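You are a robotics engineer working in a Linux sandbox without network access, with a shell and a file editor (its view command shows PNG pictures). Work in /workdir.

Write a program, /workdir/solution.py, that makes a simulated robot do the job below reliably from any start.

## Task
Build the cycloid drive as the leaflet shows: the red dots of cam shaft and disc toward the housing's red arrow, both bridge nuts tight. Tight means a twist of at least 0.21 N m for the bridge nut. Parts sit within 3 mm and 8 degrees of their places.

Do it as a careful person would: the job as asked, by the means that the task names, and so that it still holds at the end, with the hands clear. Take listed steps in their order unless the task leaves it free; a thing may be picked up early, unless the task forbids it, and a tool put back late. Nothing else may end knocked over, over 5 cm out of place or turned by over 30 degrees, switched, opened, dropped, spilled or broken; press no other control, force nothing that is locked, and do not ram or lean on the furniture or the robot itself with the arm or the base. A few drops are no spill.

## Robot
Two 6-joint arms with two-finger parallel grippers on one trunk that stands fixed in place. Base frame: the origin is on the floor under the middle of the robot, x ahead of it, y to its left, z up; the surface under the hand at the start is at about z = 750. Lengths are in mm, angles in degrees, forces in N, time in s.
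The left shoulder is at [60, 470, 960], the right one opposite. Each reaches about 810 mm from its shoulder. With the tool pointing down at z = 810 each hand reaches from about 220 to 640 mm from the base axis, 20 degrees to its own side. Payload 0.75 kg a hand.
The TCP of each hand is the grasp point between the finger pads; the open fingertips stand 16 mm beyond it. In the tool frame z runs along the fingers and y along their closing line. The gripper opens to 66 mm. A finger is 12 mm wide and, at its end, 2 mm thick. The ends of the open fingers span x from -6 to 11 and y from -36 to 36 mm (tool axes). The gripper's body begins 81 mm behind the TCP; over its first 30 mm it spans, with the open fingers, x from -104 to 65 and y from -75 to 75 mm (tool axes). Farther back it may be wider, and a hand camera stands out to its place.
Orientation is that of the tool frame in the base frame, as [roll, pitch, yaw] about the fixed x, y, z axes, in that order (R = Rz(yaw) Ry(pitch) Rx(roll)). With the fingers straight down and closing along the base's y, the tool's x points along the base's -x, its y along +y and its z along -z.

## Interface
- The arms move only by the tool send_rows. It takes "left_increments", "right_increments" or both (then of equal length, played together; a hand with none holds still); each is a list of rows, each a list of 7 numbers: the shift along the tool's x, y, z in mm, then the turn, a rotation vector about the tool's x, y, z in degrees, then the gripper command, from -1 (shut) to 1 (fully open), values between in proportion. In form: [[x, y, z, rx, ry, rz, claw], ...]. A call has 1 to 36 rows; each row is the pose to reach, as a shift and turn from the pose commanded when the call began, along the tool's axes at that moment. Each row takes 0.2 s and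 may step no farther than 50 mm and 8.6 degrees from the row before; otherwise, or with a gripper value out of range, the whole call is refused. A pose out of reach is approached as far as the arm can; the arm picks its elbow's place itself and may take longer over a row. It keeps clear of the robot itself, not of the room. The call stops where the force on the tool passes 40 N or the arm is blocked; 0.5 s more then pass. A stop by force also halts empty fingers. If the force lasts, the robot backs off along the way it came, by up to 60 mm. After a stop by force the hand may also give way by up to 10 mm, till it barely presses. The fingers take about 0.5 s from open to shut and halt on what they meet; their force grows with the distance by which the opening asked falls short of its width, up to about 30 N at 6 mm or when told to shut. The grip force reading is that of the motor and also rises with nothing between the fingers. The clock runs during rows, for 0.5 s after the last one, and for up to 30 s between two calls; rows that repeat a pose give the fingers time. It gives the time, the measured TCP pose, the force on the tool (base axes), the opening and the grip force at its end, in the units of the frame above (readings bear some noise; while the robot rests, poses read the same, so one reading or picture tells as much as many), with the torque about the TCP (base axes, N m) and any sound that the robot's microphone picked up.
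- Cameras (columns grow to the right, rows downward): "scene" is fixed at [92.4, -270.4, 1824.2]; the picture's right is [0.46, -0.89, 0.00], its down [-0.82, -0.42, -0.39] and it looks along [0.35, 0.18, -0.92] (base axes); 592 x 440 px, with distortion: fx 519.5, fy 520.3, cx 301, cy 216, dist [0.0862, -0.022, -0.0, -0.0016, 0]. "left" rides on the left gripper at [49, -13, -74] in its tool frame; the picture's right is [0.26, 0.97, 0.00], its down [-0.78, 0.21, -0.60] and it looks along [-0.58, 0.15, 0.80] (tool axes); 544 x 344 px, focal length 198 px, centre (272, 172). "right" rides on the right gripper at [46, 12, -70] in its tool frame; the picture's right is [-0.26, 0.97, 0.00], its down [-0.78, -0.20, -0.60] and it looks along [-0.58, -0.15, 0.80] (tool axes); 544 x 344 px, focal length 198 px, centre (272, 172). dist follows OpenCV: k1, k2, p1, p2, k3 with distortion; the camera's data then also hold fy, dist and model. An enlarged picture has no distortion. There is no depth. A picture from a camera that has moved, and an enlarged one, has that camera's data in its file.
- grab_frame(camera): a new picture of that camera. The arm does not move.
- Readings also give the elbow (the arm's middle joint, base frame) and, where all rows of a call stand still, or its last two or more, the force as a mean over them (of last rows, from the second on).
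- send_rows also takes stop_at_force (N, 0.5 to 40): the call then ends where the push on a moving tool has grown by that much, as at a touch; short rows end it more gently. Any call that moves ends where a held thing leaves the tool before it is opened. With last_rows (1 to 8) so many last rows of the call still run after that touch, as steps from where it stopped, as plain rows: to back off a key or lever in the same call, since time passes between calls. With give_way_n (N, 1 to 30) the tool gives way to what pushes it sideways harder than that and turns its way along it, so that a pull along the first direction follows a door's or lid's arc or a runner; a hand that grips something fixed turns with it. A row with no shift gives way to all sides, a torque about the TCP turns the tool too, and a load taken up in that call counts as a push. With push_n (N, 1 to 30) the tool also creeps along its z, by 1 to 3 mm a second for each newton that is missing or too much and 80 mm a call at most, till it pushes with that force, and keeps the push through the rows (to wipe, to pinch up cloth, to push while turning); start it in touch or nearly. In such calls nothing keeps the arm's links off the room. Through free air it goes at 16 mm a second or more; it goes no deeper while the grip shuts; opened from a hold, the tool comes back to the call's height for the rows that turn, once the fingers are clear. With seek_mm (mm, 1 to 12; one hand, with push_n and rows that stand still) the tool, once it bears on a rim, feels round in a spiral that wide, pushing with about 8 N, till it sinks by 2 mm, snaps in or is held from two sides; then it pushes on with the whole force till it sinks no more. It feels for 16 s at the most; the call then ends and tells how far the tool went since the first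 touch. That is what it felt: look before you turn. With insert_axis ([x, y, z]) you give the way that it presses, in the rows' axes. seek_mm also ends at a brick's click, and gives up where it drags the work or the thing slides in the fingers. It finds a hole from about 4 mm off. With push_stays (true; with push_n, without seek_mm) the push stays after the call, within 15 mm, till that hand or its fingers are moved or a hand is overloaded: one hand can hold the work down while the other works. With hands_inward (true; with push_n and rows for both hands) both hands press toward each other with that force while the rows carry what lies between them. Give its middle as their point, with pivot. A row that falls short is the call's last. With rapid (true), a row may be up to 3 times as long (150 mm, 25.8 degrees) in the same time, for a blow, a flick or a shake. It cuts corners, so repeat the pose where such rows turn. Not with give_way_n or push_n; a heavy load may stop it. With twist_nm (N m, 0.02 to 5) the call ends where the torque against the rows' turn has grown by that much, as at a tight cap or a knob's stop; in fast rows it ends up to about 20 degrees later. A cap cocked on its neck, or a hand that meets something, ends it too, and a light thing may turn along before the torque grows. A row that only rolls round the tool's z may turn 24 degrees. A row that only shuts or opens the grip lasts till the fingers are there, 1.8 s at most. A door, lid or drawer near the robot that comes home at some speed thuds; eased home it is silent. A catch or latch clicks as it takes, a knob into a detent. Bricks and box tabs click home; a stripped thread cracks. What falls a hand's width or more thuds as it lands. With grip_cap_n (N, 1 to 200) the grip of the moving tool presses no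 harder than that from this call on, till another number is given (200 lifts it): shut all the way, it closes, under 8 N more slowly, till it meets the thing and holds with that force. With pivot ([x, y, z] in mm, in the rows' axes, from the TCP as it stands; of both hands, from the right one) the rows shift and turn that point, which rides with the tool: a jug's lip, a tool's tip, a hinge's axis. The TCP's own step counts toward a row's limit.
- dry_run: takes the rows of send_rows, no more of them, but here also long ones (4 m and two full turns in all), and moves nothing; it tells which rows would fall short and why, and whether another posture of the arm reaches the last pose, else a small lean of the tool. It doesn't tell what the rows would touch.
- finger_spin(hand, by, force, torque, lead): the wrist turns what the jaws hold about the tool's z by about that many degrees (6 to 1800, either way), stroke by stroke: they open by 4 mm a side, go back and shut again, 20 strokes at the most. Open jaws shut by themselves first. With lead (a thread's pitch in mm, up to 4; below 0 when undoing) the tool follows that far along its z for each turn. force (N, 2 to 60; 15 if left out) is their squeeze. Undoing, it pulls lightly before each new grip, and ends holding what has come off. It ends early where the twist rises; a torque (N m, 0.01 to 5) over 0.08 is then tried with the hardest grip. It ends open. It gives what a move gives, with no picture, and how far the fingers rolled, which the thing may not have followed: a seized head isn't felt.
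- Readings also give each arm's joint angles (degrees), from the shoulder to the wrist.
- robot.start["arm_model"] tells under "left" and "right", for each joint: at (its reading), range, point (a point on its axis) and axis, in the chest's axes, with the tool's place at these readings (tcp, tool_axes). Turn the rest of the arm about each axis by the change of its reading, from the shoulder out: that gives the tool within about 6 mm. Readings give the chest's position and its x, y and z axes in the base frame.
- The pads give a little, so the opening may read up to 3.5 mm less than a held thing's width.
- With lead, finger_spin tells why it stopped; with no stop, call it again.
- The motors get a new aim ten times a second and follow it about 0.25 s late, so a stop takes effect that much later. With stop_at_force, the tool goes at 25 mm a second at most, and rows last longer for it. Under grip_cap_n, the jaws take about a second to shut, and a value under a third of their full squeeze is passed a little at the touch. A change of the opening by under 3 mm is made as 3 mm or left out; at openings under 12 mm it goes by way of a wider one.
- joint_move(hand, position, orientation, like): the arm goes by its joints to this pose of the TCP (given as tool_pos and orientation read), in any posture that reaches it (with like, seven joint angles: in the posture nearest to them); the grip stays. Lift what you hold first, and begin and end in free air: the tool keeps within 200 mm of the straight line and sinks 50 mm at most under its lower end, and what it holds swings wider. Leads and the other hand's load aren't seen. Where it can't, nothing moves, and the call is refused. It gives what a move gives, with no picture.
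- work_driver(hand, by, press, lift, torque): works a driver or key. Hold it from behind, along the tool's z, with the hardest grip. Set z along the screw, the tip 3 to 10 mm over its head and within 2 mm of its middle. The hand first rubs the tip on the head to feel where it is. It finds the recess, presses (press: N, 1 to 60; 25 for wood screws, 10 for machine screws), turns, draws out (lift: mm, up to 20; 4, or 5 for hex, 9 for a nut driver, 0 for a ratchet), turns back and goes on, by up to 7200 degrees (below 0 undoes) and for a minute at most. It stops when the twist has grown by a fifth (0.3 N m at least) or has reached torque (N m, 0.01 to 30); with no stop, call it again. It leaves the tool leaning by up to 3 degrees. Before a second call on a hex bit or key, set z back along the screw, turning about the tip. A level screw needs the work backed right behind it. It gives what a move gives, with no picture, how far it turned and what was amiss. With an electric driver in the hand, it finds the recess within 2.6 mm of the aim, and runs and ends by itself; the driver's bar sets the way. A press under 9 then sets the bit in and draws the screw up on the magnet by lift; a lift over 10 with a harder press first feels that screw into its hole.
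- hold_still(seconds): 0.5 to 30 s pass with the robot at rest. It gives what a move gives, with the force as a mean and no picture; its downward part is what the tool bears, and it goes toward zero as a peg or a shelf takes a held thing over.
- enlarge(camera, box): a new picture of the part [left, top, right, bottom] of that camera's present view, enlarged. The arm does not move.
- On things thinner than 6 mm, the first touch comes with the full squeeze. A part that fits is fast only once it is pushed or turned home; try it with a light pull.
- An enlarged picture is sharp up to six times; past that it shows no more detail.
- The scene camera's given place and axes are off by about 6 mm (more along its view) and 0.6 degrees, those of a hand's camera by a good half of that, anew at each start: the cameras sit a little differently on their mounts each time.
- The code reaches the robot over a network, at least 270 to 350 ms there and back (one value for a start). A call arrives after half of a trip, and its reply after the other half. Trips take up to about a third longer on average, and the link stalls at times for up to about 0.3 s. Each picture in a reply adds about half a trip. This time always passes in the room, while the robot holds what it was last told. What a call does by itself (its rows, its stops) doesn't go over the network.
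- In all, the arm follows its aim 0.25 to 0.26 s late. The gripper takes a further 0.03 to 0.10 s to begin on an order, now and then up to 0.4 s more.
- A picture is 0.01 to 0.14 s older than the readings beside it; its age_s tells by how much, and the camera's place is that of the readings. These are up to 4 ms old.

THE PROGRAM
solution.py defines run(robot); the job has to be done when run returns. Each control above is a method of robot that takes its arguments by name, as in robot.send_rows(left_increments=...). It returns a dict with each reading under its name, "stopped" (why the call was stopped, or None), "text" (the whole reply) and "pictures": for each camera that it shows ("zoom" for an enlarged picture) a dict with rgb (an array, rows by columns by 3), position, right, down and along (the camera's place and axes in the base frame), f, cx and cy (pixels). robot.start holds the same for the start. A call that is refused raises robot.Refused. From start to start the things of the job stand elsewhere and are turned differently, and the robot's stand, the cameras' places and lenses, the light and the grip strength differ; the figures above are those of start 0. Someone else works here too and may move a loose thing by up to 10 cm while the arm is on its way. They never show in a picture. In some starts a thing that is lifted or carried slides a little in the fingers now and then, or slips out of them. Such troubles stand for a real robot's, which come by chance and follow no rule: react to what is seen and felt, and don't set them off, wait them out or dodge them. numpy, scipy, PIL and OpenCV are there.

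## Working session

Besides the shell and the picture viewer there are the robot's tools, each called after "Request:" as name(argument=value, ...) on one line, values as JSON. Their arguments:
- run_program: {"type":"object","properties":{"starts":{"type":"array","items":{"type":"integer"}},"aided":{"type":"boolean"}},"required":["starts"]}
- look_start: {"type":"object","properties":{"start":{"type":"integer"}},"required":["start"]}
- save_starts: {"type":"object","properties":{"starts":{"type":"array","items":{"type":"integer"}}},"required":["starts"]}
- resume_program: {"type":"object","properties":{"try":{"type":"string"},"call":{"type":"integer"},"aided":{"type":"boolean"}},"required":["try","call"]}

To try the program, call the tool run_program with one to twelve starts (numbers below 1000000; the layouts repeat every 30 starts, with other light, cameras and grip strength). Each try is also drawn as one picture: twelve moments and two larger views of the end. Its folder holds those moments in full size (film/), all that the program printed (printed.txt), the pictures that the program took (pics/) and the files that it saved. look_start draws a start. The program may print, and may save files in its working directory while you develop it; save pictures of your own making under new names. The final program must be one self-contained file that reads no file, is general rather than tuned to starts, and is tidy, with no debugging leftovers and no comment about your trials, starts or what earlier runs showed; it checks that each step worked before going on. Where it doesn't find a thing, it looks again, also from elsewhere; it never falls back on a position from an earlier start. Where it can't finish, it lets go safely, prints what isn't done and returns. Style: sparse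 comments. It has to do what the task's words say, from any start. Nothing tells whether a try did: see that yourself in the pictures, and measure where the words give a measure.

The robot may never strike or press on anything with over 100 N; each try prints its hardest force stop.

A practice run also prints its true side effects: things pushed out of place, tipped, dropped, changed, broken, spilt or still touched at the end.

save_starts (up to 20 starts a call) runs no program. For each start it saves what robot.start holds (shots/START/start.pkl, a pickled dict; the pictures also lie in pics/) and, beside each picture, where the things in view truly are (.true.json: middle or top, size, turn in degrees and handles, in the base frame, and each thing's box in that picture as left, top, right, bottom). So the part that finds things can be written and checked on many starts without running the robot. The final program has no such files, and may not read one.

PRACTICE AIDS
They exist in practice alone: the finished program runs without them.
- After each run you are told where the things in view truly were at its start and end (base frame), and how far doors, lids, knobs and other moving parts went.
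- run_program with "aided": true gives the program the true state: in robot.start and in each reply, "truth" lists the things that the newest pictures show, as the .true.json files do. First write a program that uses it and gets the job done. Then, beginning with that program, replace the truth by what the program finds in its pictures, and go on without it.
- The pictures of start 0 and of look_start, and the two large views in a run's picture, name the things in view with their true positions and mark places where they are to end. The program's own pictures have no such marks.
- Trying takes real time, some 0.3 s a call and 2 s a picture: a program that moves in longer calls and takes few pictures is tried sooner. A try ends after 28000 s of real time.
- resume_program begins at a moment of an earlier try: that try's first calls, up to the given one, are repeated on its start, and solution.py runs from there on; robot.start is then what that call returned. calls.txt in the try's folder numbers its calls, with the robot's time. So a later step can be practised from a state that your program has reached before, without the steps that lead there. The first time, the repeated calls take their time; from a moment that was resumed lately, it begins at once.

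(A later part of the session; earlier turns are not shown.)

```bash
cd /workdir; cat src/80_job.py
```

```text
# ---------------------------------------------------------------- handling parts

RETRIES = np.r_[np.zeros((2, 3)), polar(1.0, np.arange(3) * 120 * DEG)]
THREAD, PITCH, STROKE = 6.0, 1.0, -300 * DEG
SNUG_TWIST, TIGHT_TWIST, FIRM_TWIST = 0.12, 0.26, 0.32


class Slipped(Exception):
    """The part is no longer held as it was."""


def sits(part, pose):
    return (pose is not None and norm((pose - part.pose)[:2, 3]) < 2.8 and (pose - part.pose)[2, 3] < 2.8
            and lean(pose) < 6 * DEG)


def tight(twists):
    """Whether these readings, which hold some friction of the wrist, show a nut to be tight."""
    first, second, third = sorted(twists + [0, 0, 0], reverse=True)[:3]
    return (first + second) / 2 > FIRM_TWIST or third > TIGHT_TWIST


class Hands:
    """The moves that pick up, put down, insert and turn parts."""

    def __init__(self, robot):
        self.bench = Bench(robot)
        self.lost = {}

    def descend(self, arm, pose, point, rises):
        """Lowers a point of the tool to these heights above where the pose has it, and gives the last miss."""
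        arm.go([raised(arm, pose, rises[0])], 12)
        return [arm.steer(shift(Z * rise) @ pose, point) for rise in rises[1:]][-1]

    def grip(self, arm, thing, hold, part=None):
        """Shuts the fingers on a loose thing, or on a fitted part, where a last look shows it. Gives its pose."""
        bench, kind, width, part = self.bench, thing.kind, thing.width, part or thing
        bench.use(arm)
        tool = thing.pose @ hold
        roomy = bench.terrain(part).headroom(tool, finger_points(width + ROOMY), 3) > 0.3
        arm.set_opening(width + (ROOMY if roomy else SNUG))
        over = thing.corners[:, 2].max() - carry(tool, finger_points(width))[:, 2].min()
        arm.failures.append(tool)
        travel(arm, bench.terrain(), raised(arm, tool, over + 20))
        seen = Thing(kind, thing.pose, np.array([4, 4, 1.5]), np.array([1.5, 1.5, 3]) * DEG)
        fit = sharpen(seen, arm.picture(box_around(thing.middle, kind.span / 2 + 9)), bench.bodies(part), 9)
        if fit.score < min(0.45, kind.least - 0.04) or norm(seen.middle - thing.middle) > 9:
            return None
        for _ in range(3):
            miss = self.descend(arm, seen.pose @ hold, PAD, (max(over + 3, 14), 6, 1))
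            if norm(miss) > 1.5:
                miss = arm.steer(seen.pose @ hold, PAD)
            if norm(miss) < 2.5:
                break
        if norm(miss) < 4.5:
            arm.open_to(0)
        if not width - 4.5 < arm.opening < width + 2.5:
            self.release(arm, width + (ROOMY if roomy else SNUG))
            return None
        arm.failures.pop()
        return seen.pose

    def release(self, arm, opening):
        arm.load = None
        with contextlib.suppress(Stopped):
            arm.open_to(opening)
            arm.go([raised(arm, arm.tool, 15), raised(arm, arm.tool, 42)], (8, 20))

    def pick(self, thing, grip):
        arm, thing.pose, thing.width = grip.arm, grip.pose, grip.width
        pose = self.grip(arm, thing, grip.hold)
        self.bench.loose.remove(thing)
        if pose is None:
            self.lost[thing.kind] = thing
            return
        held = inverse(arm.tool) @ pose
        pad = carry(held @ grip.hold, PAD)
        if thing.kind.rolls and abs(held[1, 2]) < 0.7:
            held = shift(pad) @ turn(np.cross(held[:3, 2], unit(held[:3, 2] * (1 - Y)))) @ shift(-pad) @ held
        arm.load = Thing(thing.kind, shift(-Y * pad) @ held)
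        arm.load.width, arm.load.origin = grip.width, pose
        if thing.kind is BRIDGE:
            self.bench.rails.append((Shape().slab(32, 60, -RAILS, 0), thing.pose))

    def feel(self, arm):
        """Makes sure that the fingers still hold their part."""
        if arm.opening < arm.load.width - 4.5:
            self.lost[arm.load.kind], arm.load = Thing(arm.load.kind, arm.tool @ arm.load.pose), None
            raise Slipped

    def inspect(self, arm, others=()):
        """Measures how the part lies in the fingers. Tells whether that is as thought, or None if it isn't seen."""
        self.feel(arm)
        load, was = arm.load, arm.load.pose
        box = box_around(load.middle, min(load.kind.span / 2, 45) + 2, -12, 12)
        view = arm.picture(carry(arm.tool, box)).seen_from(arm.mount)
        view.screens = [(finger_solids(load.width + 1), inverse(arm.mount))]
        fit = fit_held(load, view, [(shape, inverse(arm.tool) @ pose) for shape, pose in others])
        if fit and fit.score > 0.48:
            load.pose = fit.pose
            return norm(load.pose[:3, 3] - was[:3, 3]) < 4 and norm(load.pose[:3, 2] - was[:3, 2]) < 4 * DEG

    def held_as_thought(self, arm):
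        verdict = self.inspect(arm)
        if verdict is None:
            raise Slipped
        return verdict

    def height(self, arm, target):
        """How far the held part is above the target."""
        self.feel(arm)
        return (arm.tool @ arm.load.pose)[2, 3] - target[2, 3]

    def set_down(self, arm, pose, blind=False):
        bench, load = self.bench, arm.load
        thing = Thing(load.kind, pose)
        settle(thing, bench.ground())
        arm.failures.append(thing.pose @ inverse(load.pose))
        travel(arm, bench.terrain(), raised(arm, arm.failures[-1], 25))
        if not blind and not self.held_as_thought(arm):
            arm.failures.pop()
            return
        self.descend(arm, thing.pose @ inverse(load.pose), load.pose[:3, 3], (12, 4, 0, -3))
        if self.height(arm, thing.pose) > 5 and not blind:
            bench.rails.append((Shape().rod(25, 0, 40), upright(thing.pose, TABLE)))
            raise Slipped
        arm.failures.pop()
        thing.pose = arm.tool @ load.pose
        settle(thing, bench.ground())
        bench.loose.append(thing)
        self.release(arm, load.width + 22)

    def wiggle(self, arm):
        """Circles the fingertips a little, pressing a little more."""
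        angle = np.arange(1, 25) * np.pi / 4
        size, circle = np.sin(angle / 6) * DEG, np.zeros((24, 6))
        circle[:, 1] = np.minimum(angle, 6) * 0.04 * DEG
        circle[:, 3:] = size[:, None] * np.c_[0.8 * np.cos(angle), 0.8 * np.sin(angle), 2 * np.sin(angle / 2)]
        arm.send(list(arm.aim + circle))

    def enter(self, arm, target, gate, depth=2.5):
        """Brings the held part through a gate above the target. Tells whether it went in."""
        mouth = shift(Z * gate) @ target @ inverse(arm.load.pose)
        arm.go([raised(arm, mouth, 13)], 12)
        arm.line_up(mouth, arm.load.pose[:3, 3])
        arm.sink(self.height(arm, target) - gate + depth + 2)
        if self.height(arm, target) > gate - depth:
            arm.sink(2.5)
        if self.height(arm, target) > gate - depth:
            self.wiggle(arm)
        return self.height(arm, target) < gate - depth

    def press(self, arm, target):
        """Pushes the held part down to the target. Tells whether it got there."""
        tool, rises = target @ inverse(arm.load.pose), np.arange(self.height(arm, target), 0, -6)[1:]
        arm.go([raised(arm, tool, rise) for rise in [*rises, -3]], 3, onward=True)
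        if self.height(arm, target) > 2.5:
            arm.steer(shift(Z * -3) @ tool, arm.load.pose[:3, 3])
        if self.height(arm, target) > 2.5:
            self.wiggle(arm)
        return self.height(arm, target) < 3

    def mesh(self, arm, target):
        """Turns the flange on the shaft bit by bit, till its pins drop into the disc's holes."""
        for spin in sorted(np.arange(-40, 46, 5) * DEG, key=abs)[1:]:
            turned = target @ turn(Z * spin)
            joints = raised(arm, turned @ inverse(arm.load.pose), 11)
            if arm.leeway(joints) > -3 * DEG:
                arm.go([raised(arm, arm.tool, 6), joints], 10)
                if self.press(arm, turned):
                    return True
        return False

    def level(self, arm, others, limit):
        self.inspect(arm, others)
        return lean(arm.tool @ arm.load.pose) < limit

    def seat(self, arm, target, seat, housing):
        """Takes the held part through its gates and down to the target. Tells whether it is seen to be there."""
        others = [(HOUSING.shape, housing)] + [part.body for part in self.bench.assembly(housing)]
        if not all(self.enter(arm, target, gate) for gate in seat.gates):
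            return False
        if arm.load.kind is BRIDGE:
            arm.sink(max(0.0, self.height(arm, target) - seat.gates[0] + 7))
            if not self.level(arm, others, 2.8 * DEG):
                arm.go([raised(arm, target @ inverse(arm.load.pose), seat.gates[0] + 5)], 4)
                return False
        return ((self.press(arm, target) or arm.load.kind is FLANGE and self.mesh(arm, target))
                and self.level(arm, others, 7 * DEG) and (self.height(arm, target) < 3 or self.press(arm, target)))

    def start_thread(self, arm, target, turns):
        """Turns the held nut onto its stud, and tells whether it then withstands a light pull."""
        self.enter(arm, target, STUD - NUT_LEVEL)
        if self.height(arm, target) < THREAD + 1.8:
            arm.follow(arm.course(shift(Z * (THREAD - 4)) @ target @ turns @ inverse(arm.load.pose)))
        before = self.height(arm, target)
        arm.go([raised(arm, arm.tool, 8)], 4)
        return self.height(arm, target) < min(before + 4, THREAD + 4.5)

    def insert(self, arm, pose, seat):
        """Takes the held part to this pose in the housing's frame. Gives the housing's pose if it got there."""
        bench, load, kind = self.bench, arm.load, arm.load.kind
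        if kind is NUT:
            grips = np.array([turn(Z * spin) for spin in SPINS]) @ inverse(load.pose)
            _, hold, turns = best_turn(bench.terrain(), Thing(NUT, bench.housing.pose @ pose), STROKE, [arm], grips)
            pose = pose @ hold @ load.pose
        arm.failures.append(bench.housing.pose @ pose @ inverse(load.pose))
        for offset in RETRIES:
            tool = bench.housing.pose @ pose @ inverse(load.pose)
            over = CLUTTER + 14 - carry(tool, hull_points(arm))[:, 2].min()
            travel(arm, bench.terrain(), raised(arm, tool, max(over, seat.gates[0] + 25)))
            if not self.held_as_thought(arm):
                arm.failures.pop()
                return None
            housing = bench.sight_housing(arm, 65 if kind.radius < 20 and kind is not NUT else 90)
            if housing is None:
                arm.failures.pop()
                return None
            target = housing @ shift(offset) @ pose
            if self.start_thread(arm, target, turns) if kind is NUT else self.seat(arm, target, seat, housing):
                arm.failures.pop()
                return housing

    def locate(self, part, housing=None):
        """Where looks show a part that should be in its seat, in the housing's frame; None if they don't."""
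        bench, kind, pose = self.bench, part.kind, None
        for bearing in (None, 0, 70, -70):
            arm = bench.busy
            if bearing is not None:
                bench.face(arm, carry(bench.housing.pose, part.middle), 170, bearing, 20)
            if bearing is not None or housing is None:
                housing = bench.sight_housing(arm, 75)
            if housing is None:
                continue
            others = [(HOUSING.shape, housing)] + [other.body for other in bench.assembly(housing, part)]
            view = arm.picture(box_around(carry(housing, part.middle), kind.span / 2 + 5))
            spins = np.outer((0, 12, -12, 24, -24, 36, -36) if kind is SHAFT else (0,), Z * DEG)
            guesses = [Thing(kind, housing @ part.pose @ turn(Z * yaw), np.array([1, 1, 2.5]), np.array([2, 2, 10]) * DEG)
                       for yaw in np.arange(5 if kind is SHAFT and part is bench.fitted[-1] else 1) * 72 * DEG]
            score, seen = max(((sharpen(guess, view, others, 3, turns=spins).score, inverse(housing) @ guess.pose)
                               for guess in guesses), key=lambda item: item[0])
            if score > (0.45 if kind is SHAFT else 0.58) and (seen - part.pose)[2, 3] > -4.5:
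                pose = seen
                if sits(part, pose):
                    part.pose = standing(part.pose[:3, 3], yaw_of(pose))
                    break
        return pose

    def measure(self, part):
        """Corrects a fitted part's turn by a look at it, and tells whether it is in its seat."""
        return sits(part, self.locate(part))

    def grip_to_turn(self, part, angle):
        """Grips a fitted part. Gives the arm, and the tool's poses for turning it toward that angle."""
        bench = self.bench
        for _ in range(4):
            thing = Thing(part.kind, bench.housing.pose @ part.pose)
            arms = sorted(bench.arms, key=lambda arm: arm is not bench.busy)
            arm, hold, turns = best_turn(bench.terrain(part), thing, angle, arms, np.concatenate(holds(part.kind)[:13]))
            pose = self.grip(arm, thing, hold, part)
            if pose is not None:
                return arm, upright(pose, thing.pose[2, 3]) @ turns @ hold
            self.measure(part)
        raise Unfinished(f"the fitted {part.kind.name} can't be gripped")

    def twist(self, part, angle):
        """Turns a fitted part about its axis, as far toward that angle as one grip allows."""
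        arm, tools = self.grip_to_turn(part, angle)
        motions = tools @ inverse(tools[0])
        arm.follow(arm.course(motions @ arm.tool)[1:])
        part.pose = part.pose @ turn(turn_of(motions[-1]))
        self.release(arm, part.kind.width + SNUG + 2)

    def stroke(self, arm, tools, twists):
        """Turns the held nut through these poses, in short steps once it bears. Tells whether it went all the way."""
        aims, count, bears = arm.course(shift(-1.2 * Z) @ tools)[1:], 1, False
        while len(aims) and not tight(twists) and arm.opening > NUT.width - 2.5:
            arm.follow(aims[:count])
            twists.append(arm.twist)
            bears |= arm.twist > SNUG_TWIST
            aims, count = aims[count:], 1 if bears and max(twists[-3:]) > SNUG_TWIST else 3
        if bears:
            arm.unwind()
        return not len(aims)

    def grip_again(self, arm, tools):
        """Turns the open fingers back round the nut and shuts them. Tells whether they hold it."""
        arm.follow(arm.course(tools[::-1]))
        if norm(arm.tool[:3, 3] - tools[0, :3, 3]) > 2.5:
            self.descend(arm, tools[0], Z * TIP, (12, 6, 1))
        arm.open_to(0)
        return abs(arm.opening - NUT.width + 1) < 3

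    def screw_down(self, nut):
        """Turns a started nut, stroke by stroke, and tells whether it got tight and is down on the bridge."""
        arm, turned, twists = None, 0.0, []
        while not tight(twists) and turned < 2 * THREAD:
            if arm is None:
                arm, tools = self.grip_to_turn(nut, STROKE)
            whole, sink = self.stroke(arm, tools, twists), (len(tools) - 1) * NOTCH / (2 * np.pi) * PITCH
            fall = shift(-Z * np.clip(nut.pose[2, 3] - PLATE - NUT_LEVEL, 0, THREAD if tight(twists) else sink))
            nut.pose, tools, turned = fall @ nut.pose, fall @ tools, turned + sink
            arm.open_to(NUT.width + 13)
            if tight(twists) or turned >= 2 * THREAD or not (whole and self.grip_again(arm, tools)):
                arm = self.release(arm, NUT.width + 13)
        return tight(twists) and self.measure(nut)


# ---------------------------------------------------------------- the job

class Fitter(Hands):
    """The leaflet's steps. Each can be called again, and goes on from where the work stands."""

    plan = None

    def fitted(self, kind):
        return [part for part in self.bench.fitted if part.kind is kind]

    def fetch(self, kind, seats):
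        """Picks up the part of this kind that is easiest to bring to a seat."""
        bench = self.bench
        if not any(thing.kind is kind for thing in bench.loose):
            bench.search(kind)
        things, ground = [thing for thing in bench.loose if thing.kind is kind], bench.ground()
        things = [thing for thing in things if ground.height(thing.middle) > TABLE + MAT_HEIGHT + 1] or things
        for detours in (False, True):
            self.plan = Plan(bench, min(things, key=lambda thing: abs(thing.pose[2, 2])), seats, detours)
            cost, thing = min(((self.plan.best_grip(thing).cost, thing) for thing in things), key=lambda item: item[0])
            if cost < 7:
                break
        if kind is not PIN or cost == np.inf or lies(thing.pose):
            if not bench.study(thing):
                bench.loose.remove(thing)
                self.lost[kind] = thing
                return
            self.plan = Plan(bench, thing, seats, True)
        self.pick(thing, self.choose_grip(thing))

    def choose_grip(self, thing):
        for _ in range(40):
            grip = self.plan.any_grip(thing)
            if grip.cost == np.inf:
                break
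            self.bench.use(grip.arm)
            grip.arm.set_opening(grip.width + ROOMY)
            if grip.arm.may_reach(grip.pose @ grip.hold):
                return grip
            grip.arm.barred.append(grip.pose @ grip.hold)
        raise Unfinished(f"no grip suits the {thing.kind.name}")

    def replan(self, arm, seats):
        thing = copy.copy(arm.load)
        thing.pose = arm.tool @ thing.pose
        return Plan(self.bench, thing, seats, True)

    def deliver(self, arm, seats):
        """Takes the held part to a seat, or to a spot where it can be gripped better."""
        self.feel(arm)
        bench, kind, held = self.bench, arm.load.kind, (arm, inverse(arm.load.pose), arm.load.width)
        plan, self.plan = self.plan, None
        if plan is None or plan.best_stop(*held)[0] > 9:
            plan = self.replan(arm, seats)
        cost, pose, seat = plan.best_stop(*held)
        if cost == np.inf:
            self.put_aside(arm)
            return
        if seat is None:
            self.set_down(arm, pose)
            return
        housing = self.insert(arm, inverse(plan.housing) @ pose, seat)
        if housing is None:
            return
        thing = Thing(kind, arm.tool @ arm.load.pose)
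        self.release(arm, arm.load.width + SNUG + 2)
        fitted, pose = self.confirm(thing, seat, housing if kind is PIN else None)
        if pose is None:
            self.lost[kind] = thing
        elif not fitted:
            bench.loose.append(Thing(kind, bench.housing.pose @ pose))

    def confirm(self, thing, seat, housing=None):
        """Looks for a part in a seat, and counts it as fitted if it is home. Gives that, and the pose seen."""
        part = Thing(thing.kind, standing(seat.pose[:3, 3] + Z * (THREAD - 0.5) * (thing.kind is NUT),
                                          yaw_of(inverse(self.bench.housing.pose) @ thing.pose)))
        self.bench.fitted.append(part)
        pose = self.locate(part, housing)
        if not sits(part, pose):
            self.bench.fitted.remove(part)
        return sits(part, pose), pose

    def recover(self, thing, seats):
        """Looks for a lost part where it last was: in a seat there, and then all around."""
        for seat in seats:
            near = norm((carry(self.bench.housing.pose, seat.pose[:3, 3]) - thing.middle)[:2]) < 12
            if near and self.confirm(thing, seat)[0]:
                return
        self.bench.search_near(thing.kind, thing.middle)

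    def install(self, kind, seats):
        """Brings a part of this kind to each of the seats."""
        bench, doubts = self.bench, 0
        for _ in range(32 + 8 * len(seats)):
            free = [seat for seat in seats
                    if all(norm(part.pose[:2, 3] - seat.pose[:2, 3]) > 5 for part in self.fitted(kind))]
            if not free:
                return
            try:
                if kind in self.lost:
                    self.recover(self.lost.pop(kind), free)
                elif not bench.busy.load:
                    self.fetch(kind, free)
                elif doubts > 2:
                    self.put_aside(bench.busy)
                else:
                    self.deliver(bench.busy, free)
            except (Stopped, Slipped):
                doubts += 1
            doubts *= bool(bench.busy.load)
        raise Unfinished(f"the {kind.name} could not be fitted")

    def put_aside(self, arm):
        self.feel(arm)
        plan = self.replan(arm, [])
        for drop in (2, 6, 12):
            cost, pose, _ = plan.best_stop(arm, inverse(arm.load.pose), arm.load.width, drop)
            if cost < np.inf:
                self.set_down(arm, pose, blind=True)
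                return
        raise Unfinished(f"the {arm.load.kind.name} can't be put down anywhere")

    def take_off(self, part):
        arm, tools = self.grip_to_turn(part, NOTCH)
        self.bench.fitted.remove(part)
        arm.load = Thing(part.kind, inverse(arm.tool) @ self.bench.housing.pose @ part.pose)
        self.put_aside(arm)

    def cam_error(self):
        shaft, = self.fitted(SHAFT)
        if not self.measure(shaft):
            raise Unfinished("the cam shaft is not in its place")
        return yaw_of(shaft.pose)

    def point_cam(self, tolerance):
        for attempt in range(8):
            error = self.cam_error()
            if abs(error) < tolerance + attempt * 0.4 * DEG:
                return
            self.twist(*self.fitted(SHAFT), -error)
        raise Unfinished("the cam's dot does not point to the arrow")

    def fit_pins(self):
        self.install(PIN, [Seat(hole - 8 * Z, 0, (8,)) for hole in RING])

    def fit_shaft(self):
        self.install(SHAFT, [Seat(-CAM_FOOT * Z, 0, (CAM_FOOT,))])
        self.point_cam(5 * DEG)

    def fit_bush(self):
        self.install(BUSH, [Seat(ECCENTRIC * X, 0, (SHAFT_TOP - CAM_FOOT, CAM_TOP - CAM_FOOT))])
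        self.point_cam(5 * DEG)

    def fit_disc(self):
        self.install(DISC, [Seat(ECCENTRIC * X, 0, (19.2,))])

    def fit_flange(self):
        for _ in range(4):
            for flange in self.fitted(FLANGE):
                self.take_off(flange)
            self.point_cam(2.5 * DEG)
            self.install(FLANGE, [Seat(2.7 * Z, 0, (SHAFT_TOP - CAM_FOOT - 20,))])
            if abs(self.cam_error()) < 6.5 * DEG:
                return
        raise Unfinished("the cam turns away from the arrow under the flange")

    def fit_bridge(self):
        self.install(BRIDGE, [Seat(BRIDGE_LEVEL * Z, 0, (STUD - BRIDGE_LEVEL,))])

    def tighten(self, nut):
        for _ in range(4):
            with contextlib.suppress(Stopped):
                if self.screw_down(nut):
                    return
        raise Unfinished("a bridge nut does not get tight")

    def fit_nuts(self):
        self.install(NUT, [Seat(post + NUT_LEVEL * Z, 0, (STUD - NUT_LEVEL,)) for post in POSTS])
        first, second = self.fitted(NUT)
        for nut in (second, first, second):
            self.tighten(nut)

    def withdraw(self):
        """Puts down what a hand still holds, and clears the work."""
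        bench = self.bench
        arm = bench.busy or bench.arms[0]
        with contextlib.suppress(Unfinished, Stopped, Slipped, arm.robot.Refused):
            if arm.load:
                self.put_aside(arm)
        with contextlib.suppress(Stopped, arm.robot.Refused):
            travel(arm, bench.terrain(), bench.rest_joints(arm))
```

```bash
cd /workdir; cat src/60_bench.py src/70_plan.py src/90_run.py
```

```text
# ---------------------------------------------------------------- what is on the table

KIT = {BRIDGE: 1, DISC: 1, FLANGE: 1, NUT: 2, BUSH: 1, STAND: 1, SHAFT: 1, PIN: 9}
LOOK_ALIKES = [(BRIDGE,), (DISC,), (FLANGE,), (BUSH, NUT), (STAND,), (SHAFT,), (PIN,)]


class Unfinished(Exception):
    """The job can't go on."""


class Bench:
    """Where everything is, and the looking that it takes to know it.

    Loose things have poses in the room, fitted ones in the housing's frame.
    """

    def __init__(self, robot):
        self.arms = [Arm(robot, "left"), Arm(robot, "right")]
        self.busy = None
        self.housing, self.mats, self.loose, self.fitted = None, [], [], []
        self.sightings, self.rails, self.extent = [], [], None

    def assembly(self, pose=None, without=None):
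        pose = self.housing.pose if pose is None else pose
        return [Thing(part.kind, pose @ part.pose) for part in self.fitted if part is not without]

    def things(self, without=None):
        fixed = [self.housing] + self.assembly(without=without) if self.housing else []
        return fixed + [thing for thing in self.loose if thing is not without]

    def bodies(self, without=None):
        mats = [(mat.shape, shift(-1.5 * Z) @ mat.pose) for mat in self.mats]
        return [OWN_FRAME] + mats + [thing.body for thing in self.things(without)]

    def ground(self):
        return Terrain([thing.body for thing in self.mats + [self.housing] + self.assembly()])

    def terrain(self, without=None):
        if self.extent is None:
            return Terrain([], 505)
        corners = np.concatenate([self.extent] + [thing.corners for thing in self.mats + self.things()])
        low, high = self.extent = np.array([corners.min(0), corners.max(0)])
        bodies = [mat.body for mat in self.mats] + self.rails + self.bodies(without)
        return Terrain(bodies, high[0] + 15, (low[1] - 90, high[1] + 90))

    def nearest(self, point):
        return min(self.arms, key=lambda arm: norm(point - arm.linkage.shoulder))

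    def rest_joints(self, arm):
        return arm.joints_for(compose(pointing_down(0.0, 0.0), np.array([320, 480 * arm.sign, 985])))

    def use(self, arm):
        """Makes way for this arm by parking the other."""
        if self.busy not in (None, arm):
            travel(self.busy, self.terrain(), self.rest_joints(self.busy))
        self.busy = arm

    def face(self, arm, point, distance, bearing, slant):
        """Brings the camera before the point, if it can. The bearing counts from the arm's own direction."""
        self.use(arm)
        if not arm.load:
            arm.set_opening(FULL_OPENING)
        terrain, way = self.terrain(), slanted(heading(point - arm.linkage.shoulder) + bearing * DEG, slant * DEG)
        joints = viewpoint(arm, terrain, point, distance, way)
        if joints is not None:
            with contextlib.suppress(Stopped):
                travel(arm, terrain, joints)
                return True
        return False

    def look(self, arm, point, distance, bearing, slant, reach):
        """A view of what is within reach of the point, or None."""
        return arm.picture(box_around(point, reach)) if self.face(arm, point, distance, bearing, slant) else None

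    def sweep(self, area, bearings):
        """Views that together show the area once from each bearing."""
        views, points = [], ground_points(*area, 20) + Z * MAT_HEIGHT
        owners = np.array([self.nearest(point).sign for point in points])
        for arm in sorted(self.arms, key=lambda other: other is not self.busy):
            for bearing in bearings:
                left = points[owners == arm.sign]
                while len(left):
                    near = np.linalg.norm(left[:, None] - left, axis=2) < 100
                    if near.sum(1).max() < 6:
                        break
                    gain = near @ near.sum(1) ** -1.0 - np.linalg.norm(left - arm.tool[:3, 3], axis=1) / 2000
                    centre = left[near[gain.argmax()]].mean(0)
                    view = self.look(arm, centre, 260, bearing, 25, 85)
                    done = np.linalg.norm(left - centre, axis=1) <= np.linalg.norm(left - centre, axis=1).min() + 30
                    if view:
                        views.append(view)
                        done |= view.shows(left, [OWN_FRAME], 25) & view.shows(left + Z * 40, border=15)
                    left = left[~done]
        return views

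    def calibrate_camera(self, arm):
        for point in (320, 480), (380, 400), (300, 300):
            self.look(arm, np.array([point[0], point[1] * arm.sign, TABLE]), 300, 0, 10, 200)
            arm.open_to(40)
            fit = search_fingers(arm.picture(carry(arm.tool, box_around(np.zeros(3), 34, -12, TIP))))
            if fit and fit.score > 0.45:
                self.sightings.append(Sighting(fit, None, (0.3, 0.2 * DEG)))
                adjust(self.sightings)
                return

    def find_housing(self):
        points = ground_points(*WORKSPACE + 60, 120) + Z * PLATE
        for point in sorted(points, key=lambda p: norm(p - [370, -70, TABLE])):
            view = self.look(self.nearest(point), point, 290, 0, 10, 110)
            fit = view and search_housing(view, point, 130)
            if fit and fit.score > 0.55 and fit.share > 0.4:
                self.housing = Thing(HOUSING, upright(fit.pose, TABLE))
                self.sightings.append(Sighting(fit, self.housing, (0.5, 0.15 * DEG)))
                adjust(self.sightings)
                return
        raise Unfinished("the housing was not found")

    def calibrate_arm(self, arm):
        """Learns the arm's errors from views of the housing from all around."""
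        count = 0
        for bearing, slant, distance in ((0, 20, 240), (70, 30, 190), (140, 25, 190), (-140, 25, 190),
                                         (-70, 40, 190), (0, 50, 200), (0, 5, 160)):
            centre = self.housing.pose[:3, 3] + Z * PLATE
            view = self.look(arm, centre, distance, bearing, slant, 65 if count else 90)
            fit = view and search_housing(view, centre, 60 if count < 3 else 24)
            if fit and fit.score > 0.55 and fit.share > 0.4:
                self.sightings.append(Sighting(fit, self.housing, (0.5, 0.15 * DEG)))
                adjust(self.sightings)
                count += 1
        return count >= 4

    def survey(self):
        for arm in self.arms:
            arm.jump(self.rest_joints(arm))
        for arm in self.arms:
            self.calibrate_camera(arm)
        self.find_housing()
        for arm in self.arms[::-1]:
            if not self.calibrate_arm(arm):
                self.find_housing()
                self.calibrate_arm(arm)
        views = self.sweep(WORKSPACE, (50, -50))
        self.mats = search_mats(views)
        for mat in self.mats:
            for view in views:
                if view.shows(carry(mat.pose, mat.shape.points)).mean() > 0.15:
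                    sharpen(mat, view, [self.housing.body], 5, (1.5, 0.3 * DEG))
            mat.pose = upright(mat.pose, TABLE)
        self.take_stock(views, TABLE + MAT_HEIGHT + 1)
        self.extent = self.housing.corners

    def sight_housing(self, arm, reach):
        """The housing's pose as the arm's camera sees it from where it is; None if it has been moved."""
        view = arm.picture(box_around(self.housing.pose[:3, 3] + Z * PLATE, reach))
        seen = Thing(HOUSING, self.housing.pose, np.array([3, 3, 0.8]), np.array([0.3, 0.3, 1.5]) * DEG)
        if sharpen(seen, view, [part.body for part in self.assembly()], 7, least=0.5).score <= 0.5:
            return self.follow_housing(arm)
        self.housing.pose = upright(seen.pose, TABLE)
        return seen.pose

    def follow_housing(self, arm):
        was = self.housing.pose
        for bearing in (0, 70, -70, 140):
            view = self.look(arm, was[:3, 3] + Z * PLATE, 280, bearing, 20, 170)
            if not view:
                continue
            found, fits = [], []
            for pose in (was @ turn(Z * yaw) for yaw in np.arange(-60, 61, 4) * DEG):
                found += match(view, HOUSING.shape, [pose], grid(120, 3), 3, [p.body for p in self.assembly(pose)])
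            for _, pose in sorted(found, key=lambda item: -item[0])[:6]:
                seen = Thing(HOUSING, pose, np.array([5, 5, 1]), np.array([0.3, 0.3, 4]) * DEG)
                fits.append(sharpen(seen, view, [part.body for part in self.assembly(pose)], 6))
            best = max(fits, key=lambda fit: fit.score * min(1, 4 * fit.share), default=None)
            if best and best.score > 0.55 and best.share > 0.15:
                self.housing.pose = upright(best.pose, TABLE)
                return
        raise Unfinished("the housing was lost from sight")

    def missing(self, kind):
        held = [arm.load for arm in self.arms if arm.load]
        return KIT[kind] - sum(thing.kind is kind for thing in self.loose + self.fitted + held)

    def collect(self, kinds, views, area, ceiling, askew=False):
        """Adds the missing parts of these kinds that the views show, with a closer look where in doubt."""
        ground, refuted = self.ground(), []
        found = [thing for kind in kinds if self.missing(kind) for thing in search_parts(
            kind, self.missing(kind), views, ground, self.things(), self.bodies(), area, ceiling, askew)]
        for thing in sorted(found, key=lambda guess: -guess.score):
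            if thing.score < 0.36 or len(refuted) > 4:
                return
            if not self.missing(thing.kind) or any(clash(thing, other) for other in self.things()):
                continue
            plain = thing.score > 0.62 and ground.height(thing.middle) <= TABLE + MAT_HEIGHT + 1
            if plain or self.study(thing) and not any(clash(thing, other) for other in self.things()):
                settle(thing, ground)
                self.loose.append(thing)
            else:
                refuted.append(thing)

    def take_stock(self, views, ceiling):
        self.loose = []
        for kinds in LOOK_ALIKES:
            self.collect(kinds, views, WORKSPACE, ceiling)

    def study(self, thing):
        """Looks closely from two sides, and tells whether the thing is there."""
        arm, others, kind = self.nearest(thing.middle), self.bodies(thing), thing.kind
        views = []
        for bearing in (60, -60, 0, 130):
            view = len(views) < 2 and self.look(arm, thing.middle, 170, bearing, 30, kind.span / 2 + 8)
            if view and view.shows(thing.corners, others).mean() > 0.6:
                views.append(view)
        if not views or scrutinise(thing, views, others) < kind.least:
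            return False
        if kind.stain in ("warm", "blue") and not any(view.coarse(thing.middle, 1.0).likely(kind, thing.middle[None])
                                                      for view in views):
            return False
        settle(thing, self.ground())
        if kind is FLANGE:
            views = [self.look(arm, thing.pose[:3, 3] + Z * 15, 220, bearing, 62, 42) for bearing in (-45, 0, 45)]
            align_flange(thing, [view for view in views if view], others)
        return True

    def search_near(self, kind, point):
        area = np.clip(point[:2] + [[-150], [150]], WORKSPACE[0] - 10, WORKSPACE[1] + 70)
        views = self.sweep(area, (45, -45))
        for askew in (False, True):
            self.collect([kind], views, area, TABLE + PLATE + NUT_LEVEL + 1, askew)

    def search(self, kind):
        """Finds all loose things anew, from other sides than before, till one of this kind is among them."""
        for bearings in (100, 0), (-100, 30):
            views = self.sweep(WORKSPACE, bearings)
            self.take_stock(views, TABLE + PLATE + 1)
            self.collect([kind], views, WORKSPACE, TABLE + PLATE + NUT_LEVEL + 1, askew=True)
            if any(thing.kind is kind for thing in self.loose):
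                return
        raise Unfinished(f"no {kind.name} was found")

    def free_spots(self, thing):
        """Level places with room to put the thing down: some between the arms, and more around the housing."""
        terrain, room = self.terrain(thing), int(thing.kind.span / 2 + 10)
        corners = np.concatenate([other.corners[:, :2] for other in self.mats + [self.housing]])
        planes, points = ConvexHull(corners).equations, ground_points(*WORKSPACE, 10)
        points[:, 2] = terrain.height(points)
        rim = points[:, None] + polar(room - 4, np.arange(12) * np.pi / 6)
        points = points[((points[:, :2] @ planes[:, :2].T + planes[:, 2]).max(1) < 10)
                        & (terrain.height(rim, 4).max(1) - terrain.height(rim).min(1) < 1)
                        & (terrain.height(points, int(0.7 * room)) < points[:, 2] + 1)
                        & (points[:, 2] < TABLE + MAT_HEIGHT + 1)]
        spots, shoulders = [], np.array([arm.linkage.shoulder for arm in self.arms])
        while len(points) and len(spots) < 28:
            centres = shoulders if len(spots) < 8 else self.housing.pose[None, :3, 3]
            spots.append(points[np.linalg.norm(points[:, None] - centres, axis=2).max(1).argmin()])
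            points = points[np.linalg.norm(points - spots[-1], axis=1) > 45]
        return spots


# ---------------------------------------------------------------- choosing grips

TILTS = np.r_[0, np.outer((7, 14, 21, 30, 38, 45, 52, 62, 74, 90), (1, -1)).ravel()] * DEG
SPINS = np.arange(24) * 15 * DEG
SNUG, ROOMY = 7.0, 16.0
NOTCH = 7.5 * DEG


Grip = collections.namedtuple("Grip", "cost arm hold pose width")


def pinches(point, axes, depth, across=PAD_X):
    """Tool poses with these axes, whose fingertips reach past the point by depth."""
    return compose(axes, point - across * axes[..., 0] - (TIP - np.asarray(depth))[..., None] * axes[..., 2])


def round_holds(point, tilts, phase, across=PAD_X):
    depth = np.interp(np.arcsin(np.abs(np.sin(tilts))), (45 * DEG, 90 * DEG), (0.7, 3.5))
    return pinches(point, pointing_down(phase + SPINS, tilts[:, None]), depth[:, None], across)


def holds(kind, phase=0.0):
    """Tool poses in the part's frame that hold it, by tilt and spin."""
    tilts = TILTS[np.abs(TILTS) < (91 if kind.rolls else 31) * DEG]
    if kind is NUT:
        from_below = round_holds(Z * 9.5, tilts[np.abs(tilts) < 56 * DEG] + np.pi, phase)
        return np.concatenate([round_holds(Z * kind.level, tilts, phase, 1.2), from_below])
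    return round_holds(Z * kind.level, tilts, phase)


def makeshifts(kind, phase):
    """Other holds, with their widths, for a part that rolls and lies where the usual ones can't get at it."""
    tilts = np.arange(-140, 141, 10) * DEG
    if kind is SHAFT:
        cam = np.array([ECCENTRIC, 0, (CAM_FOOT + CAM_TOP) / 2])
        return [(18, round_holds(cam, tilts, phase))] + [(10, round_holds(Z * z, tilts, phase)) for z in (35, 42, 51)]
    endwise = pointing_down(phase + SPINS, np.pi / 2) @ about(2, np.array([[1], [-1]]) * np.pi / 2)
    return [(kind.height, pinches(kind.middle, endwise, 2.0))] + [
        (kind.width, round_holds(Z * z, tilts, phase)) for z in (kind.level, kind.height - 4)]


def tilt_of(holds):
    return np.arccos(np.clip(-holds[..., 2, 2], -1, 1))


def strain(arm, terrain, tools, width, rise):
    """How ill each tool pose suits the arm and the room; infinite where it can't be taken from rise above."""
    joints = arm.joints_for(tools)
    leeway = np.minimum(arm.leeway(joints), arm.leeway(arm.joints_for(shift(Z * rise) @ tools)) + 3 * DEG)
    cost, good = np.full(leeway.shape, np.inf), (leeway > 0) & (tilt_of(tools) < 56 * DEG)
    tools, joints, leeway = tools[good], joints[good], leeway[good]
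    swept = np.r_[finger_points(width + SNUG), finger_points(width if width > 20 else 0)[::4]]
    snug, roomy, body = (terrain.headroom(tools, points, margin) for points, margin in (
        (swept, 1), (finger_points(width + ROOMY), 4), (BODY_POINTS, 12)))
    cost[good] = (np.where((snug > 0.3) & (body > 4), 0, np.inf) + 3 * (roomy < 0.3) + 2 * (body < 14)
                  + 2 * np.maximum(1 - leeway / (8 * DEG), 0) + (tilt_of(tools) / (35 * DEG)) ** 2
                  + (36 * DEG / joints[:, 2]) ** 3 + np.abs(joints[:, 3]) / (90 * DEG)
                  + np.abs(joints[:, 5]) / (240 * DEG))
    for poses, fee, angle in (arm.failures, 3, 25 * DEG), (arm.barred, np.inf, 8 * DEG):
        for pose in poses:
            cost[good] += np.where((np.linalg.norm(tools[:, :3, 3] - pose[:3, 3], axis=1) < 20)
                                   & ((tools[:, :3, :3] * pose[:3, :3]).sum((1, 2)) > 1 + 2 * np.cos(angle)), fee, 0)
    return cost


def best_turn(terrain, thing, angle, arms, grips):
    """The arm and the hold that turn the thing well toward that angle in one grip, and the turns on the way."""
    turns = np.array([turn(Z * spin) for spin in np.linspace(0, angle, int(abs(angle) / NOTCH) + 2)])
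    repeats, options = (len(turns) - 1) / np.arange(1, len(turns)), []
    for rank, arm in enumerate(arms):
        cost = strain(arm, terrain, thing.pose @ turns[:, None] @ grips, thing.kind.width, 25)
        cost = np.maximum.accumulate(cost)[1:] + (tilt_of(grips) / (12 * DEG)) ** 2 + 4 * repeats[:, None] + rank
        last, hold = np.unravel_index(cost.argmin(), cost.shape)
        options.append((cost.min(), arm, grips[hold], turns[:last + 2]))
    cost, *best = min(options, key=lambda item: item[0])
    if cost == np.inf:
        raise Unfinished(f"no grip can turn the {thing.kind.name}")
    return best


class Seat:
    """A part's final pose in the housing's frame, and the heights above it at which the part meets others."""

    def __init__(self, position, yaw, gates):
        self.pose, self.gates = standing(position + Z * PLATE, yaw), gates


class Plan:
    """The least strain with which each grip brings a part to a seat, by way of stops where it is put down."""

    def __init__(self, bench, thing, seats, detours):
        self.bench, self.kind, self.terrain = bench, thing.kind, bench.terrain(thing)
        kind, up = thing.kind, thing.pose[2, :3]
        self.holds = holds(kind, heading(up) if kind is SHAFT and norm(up[:2]) > 0.5 else 0.0)
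        self.rise, self.housing = max([seat.gates[0] for seat in seats], default=0) + 14, bench.housing.pose
        stops = [(self.housing @ seat.pose, 0, seat) for seat in seats]
        if detours:
            spots = bench.free_spots(thing)
            stops += [(shift(spot), 25 if kind is SHAFT else 4, None) for spot in spots]
            if kind.rolls and (up[2] < 0.7 or not seats):
                flat = kind.resting(ON_SIDE)
                stops += [(standing(spot, yaw) @ flat, 8, None) for spot in spots[::3] for yaw in SPINS[::3]]
            if kind is NUT and up[2] < -0.7:
                stops += [(shift(spot) @ kind.flip, 4, None) for spot in spots[::3]]
        if thing.origin is not None:
            stops.append((thing.origin, 40, None))
        if not stops:
            raise Unfinished(f"there is no room for the {kind.name}")
        nodes = []
        for pose, fee, seat in stops:
            table = self.table(self.terrain, pose, self.rise if seat else 20)
            if seat and kind is NUT:
                table = np.max([np.roll(table, k, -1) for k in range(6)], 0)
            for k, spin in enumerate(SPINS):
                wrong = abs(wrap(spin, kind.period)) if kind.period else 0
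                value = np.inf if not seat else 0 if wrong < DEG else 3 + wrong if kind is SHAFT else np.inf
                if not seat or value < np.inf:
                    nodes.append((pose @ turn(Z * spin), np.roll(table, -k, -1), fee, value, seat))
        self.poses, costs, self.fees, self.values, self.seats = (np.array(column) for column in zip(*nodes))
        self.seated = np.array([seat is not None for seat in self.seats])
        awkward = self.seated[:, None, None, None] * (tilt_of(self.holds) / kind.slant) ** 2
        for _ in range(4 if detours else 1):
            self.onward = (costs + awkward + (self.fees + self.values)[:, None, None, None]).min(0)
            self.values = np.where(self.seated, self.values, (costs + self.onward).min((1, 2, 3)))

    def table(self, terrain, pose, rise):
        cost = np.array([strain(arm, terrain, pose @ self.holds, self.kind.width, rise) for arm in self.bench.arms])
        if self.kind is BRIDGE:
            cost[..., np.abs(np.cos(SPINS)) > 0.01] = np.inf
        return cost

    def either_end(self, thing):
        poses = [thing.pose] + [thing.pose @ self.kind.flip] * self.kind.reversible
        return [pose @ turn(Z * heading(pose[2])) if self.kind.reversible and lies(pose) else pose for pose in poses]

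    def best_grip(self, thing):
        """How to pick the thing up. The grip's pose is the thing's, with the end up that suits."""
        terrain, options = self.bench.terrain(thing), []
        for pose in self.either_end(thing):
            cost = self.table(terrain, pose, 20) + self.onward
            side, *hold = np.unravel_index(cost.argmin(), cost.shape)
            options.append(Grip(cost.min(), self.bench.arms[side], self.holds[tuple(hold)], pose, self.kind.width))
        return min(options, key=lambda grip: grip.cost)

    def any_grip(self, thing):
        """The best grip, or a makeshift if that one is poor. A skewed grip turns the thing as the fingers shut."""
        terrain, options = self.bench.terrain(thing), [self.best_grip(thing)]
        for skews, poor in ((0,), 20), ((20, -20), 100):
            if min(grip.cost for grip in options) < poor or not self.kind.rolls:
                break
            for arm, pose, skew in itertools.product(self.bench.arms, self.either_end(thing), skews):
                for width, others in makeshifts(self.kind, heading(pose[2])):
                    others = others.reshape(-1, 4, 4)
                    pads = carry(pose, others[:, :3, :3] @ PAD + others[:, :3, 3])
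                    tools = compose(about(2, skew * DEG), pads - pads @ about(2, skew * DEG).T) @ pose @ others
                    cost = strain(arm, terrain, tools, width, 20) + 6
                    options += [Grip(cost[k] + self.best_stop(arm, others[k], width)[0], arm, inverse(pose) @ tools[k],
                                     pose, width) for k in np.argsort(cost)[:2] if cost[k] < np.inf]
        return min(options, key=lambda grip: grip.cost)

    def best_stop(self, arm, hold, width, drop=2.0):
        """Where to take a part in this hold: the cost, a pose, and its seat if it is one."""
        cost = self.fees + self.seated * (tilt_of(hold) / self.kind.slant) ** 2 + np.minimum(
            self.values, np.where(self.seated, np.inf, 100))
        for which, lift, rise in ((self.seated, 0, self.rise), (~self.seated, drop, 20)):
            cost[which] += strain(arm, self.terrain, shift(Z * lift) @ self.poses[which] @ hold, width, rise)
        return cost.min(), self.poses[cost.argmin()], self.seats[cost.argmin()]


def run(robot):
    fitter = Fitter(robot)
    steps = [("finding the parts", fitter.bench.survey), ("the ring pins", fitter.fit_pins),
             ("the cam shaft", fitter.fit_shaft), ("the bush", fitter.fit_bush), ("the disc", fitter.fit_disc),
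             ("the flange", fitter.fit_flange), ("the bridge", fitter.fit_bridge), ("the nuts", fitter.fit_nuts)]
    stops = 0
    while steps:
        try:
            steps[0][1]()
            steps, stops = steps[1:], 0
        except (Stopped, Slipped, Unfinished, robot.Refused) as trouble:
            stops += 1
            if stops > 4 or isinstance(trouble, Unfinished):
                print(f"Not done: {', '.join(name for name, _ in steps)}; {trouble}.")
                break
    fitter.withdraw()
    if not steps:
        print("The drive is built and both nuts are tight.")
```

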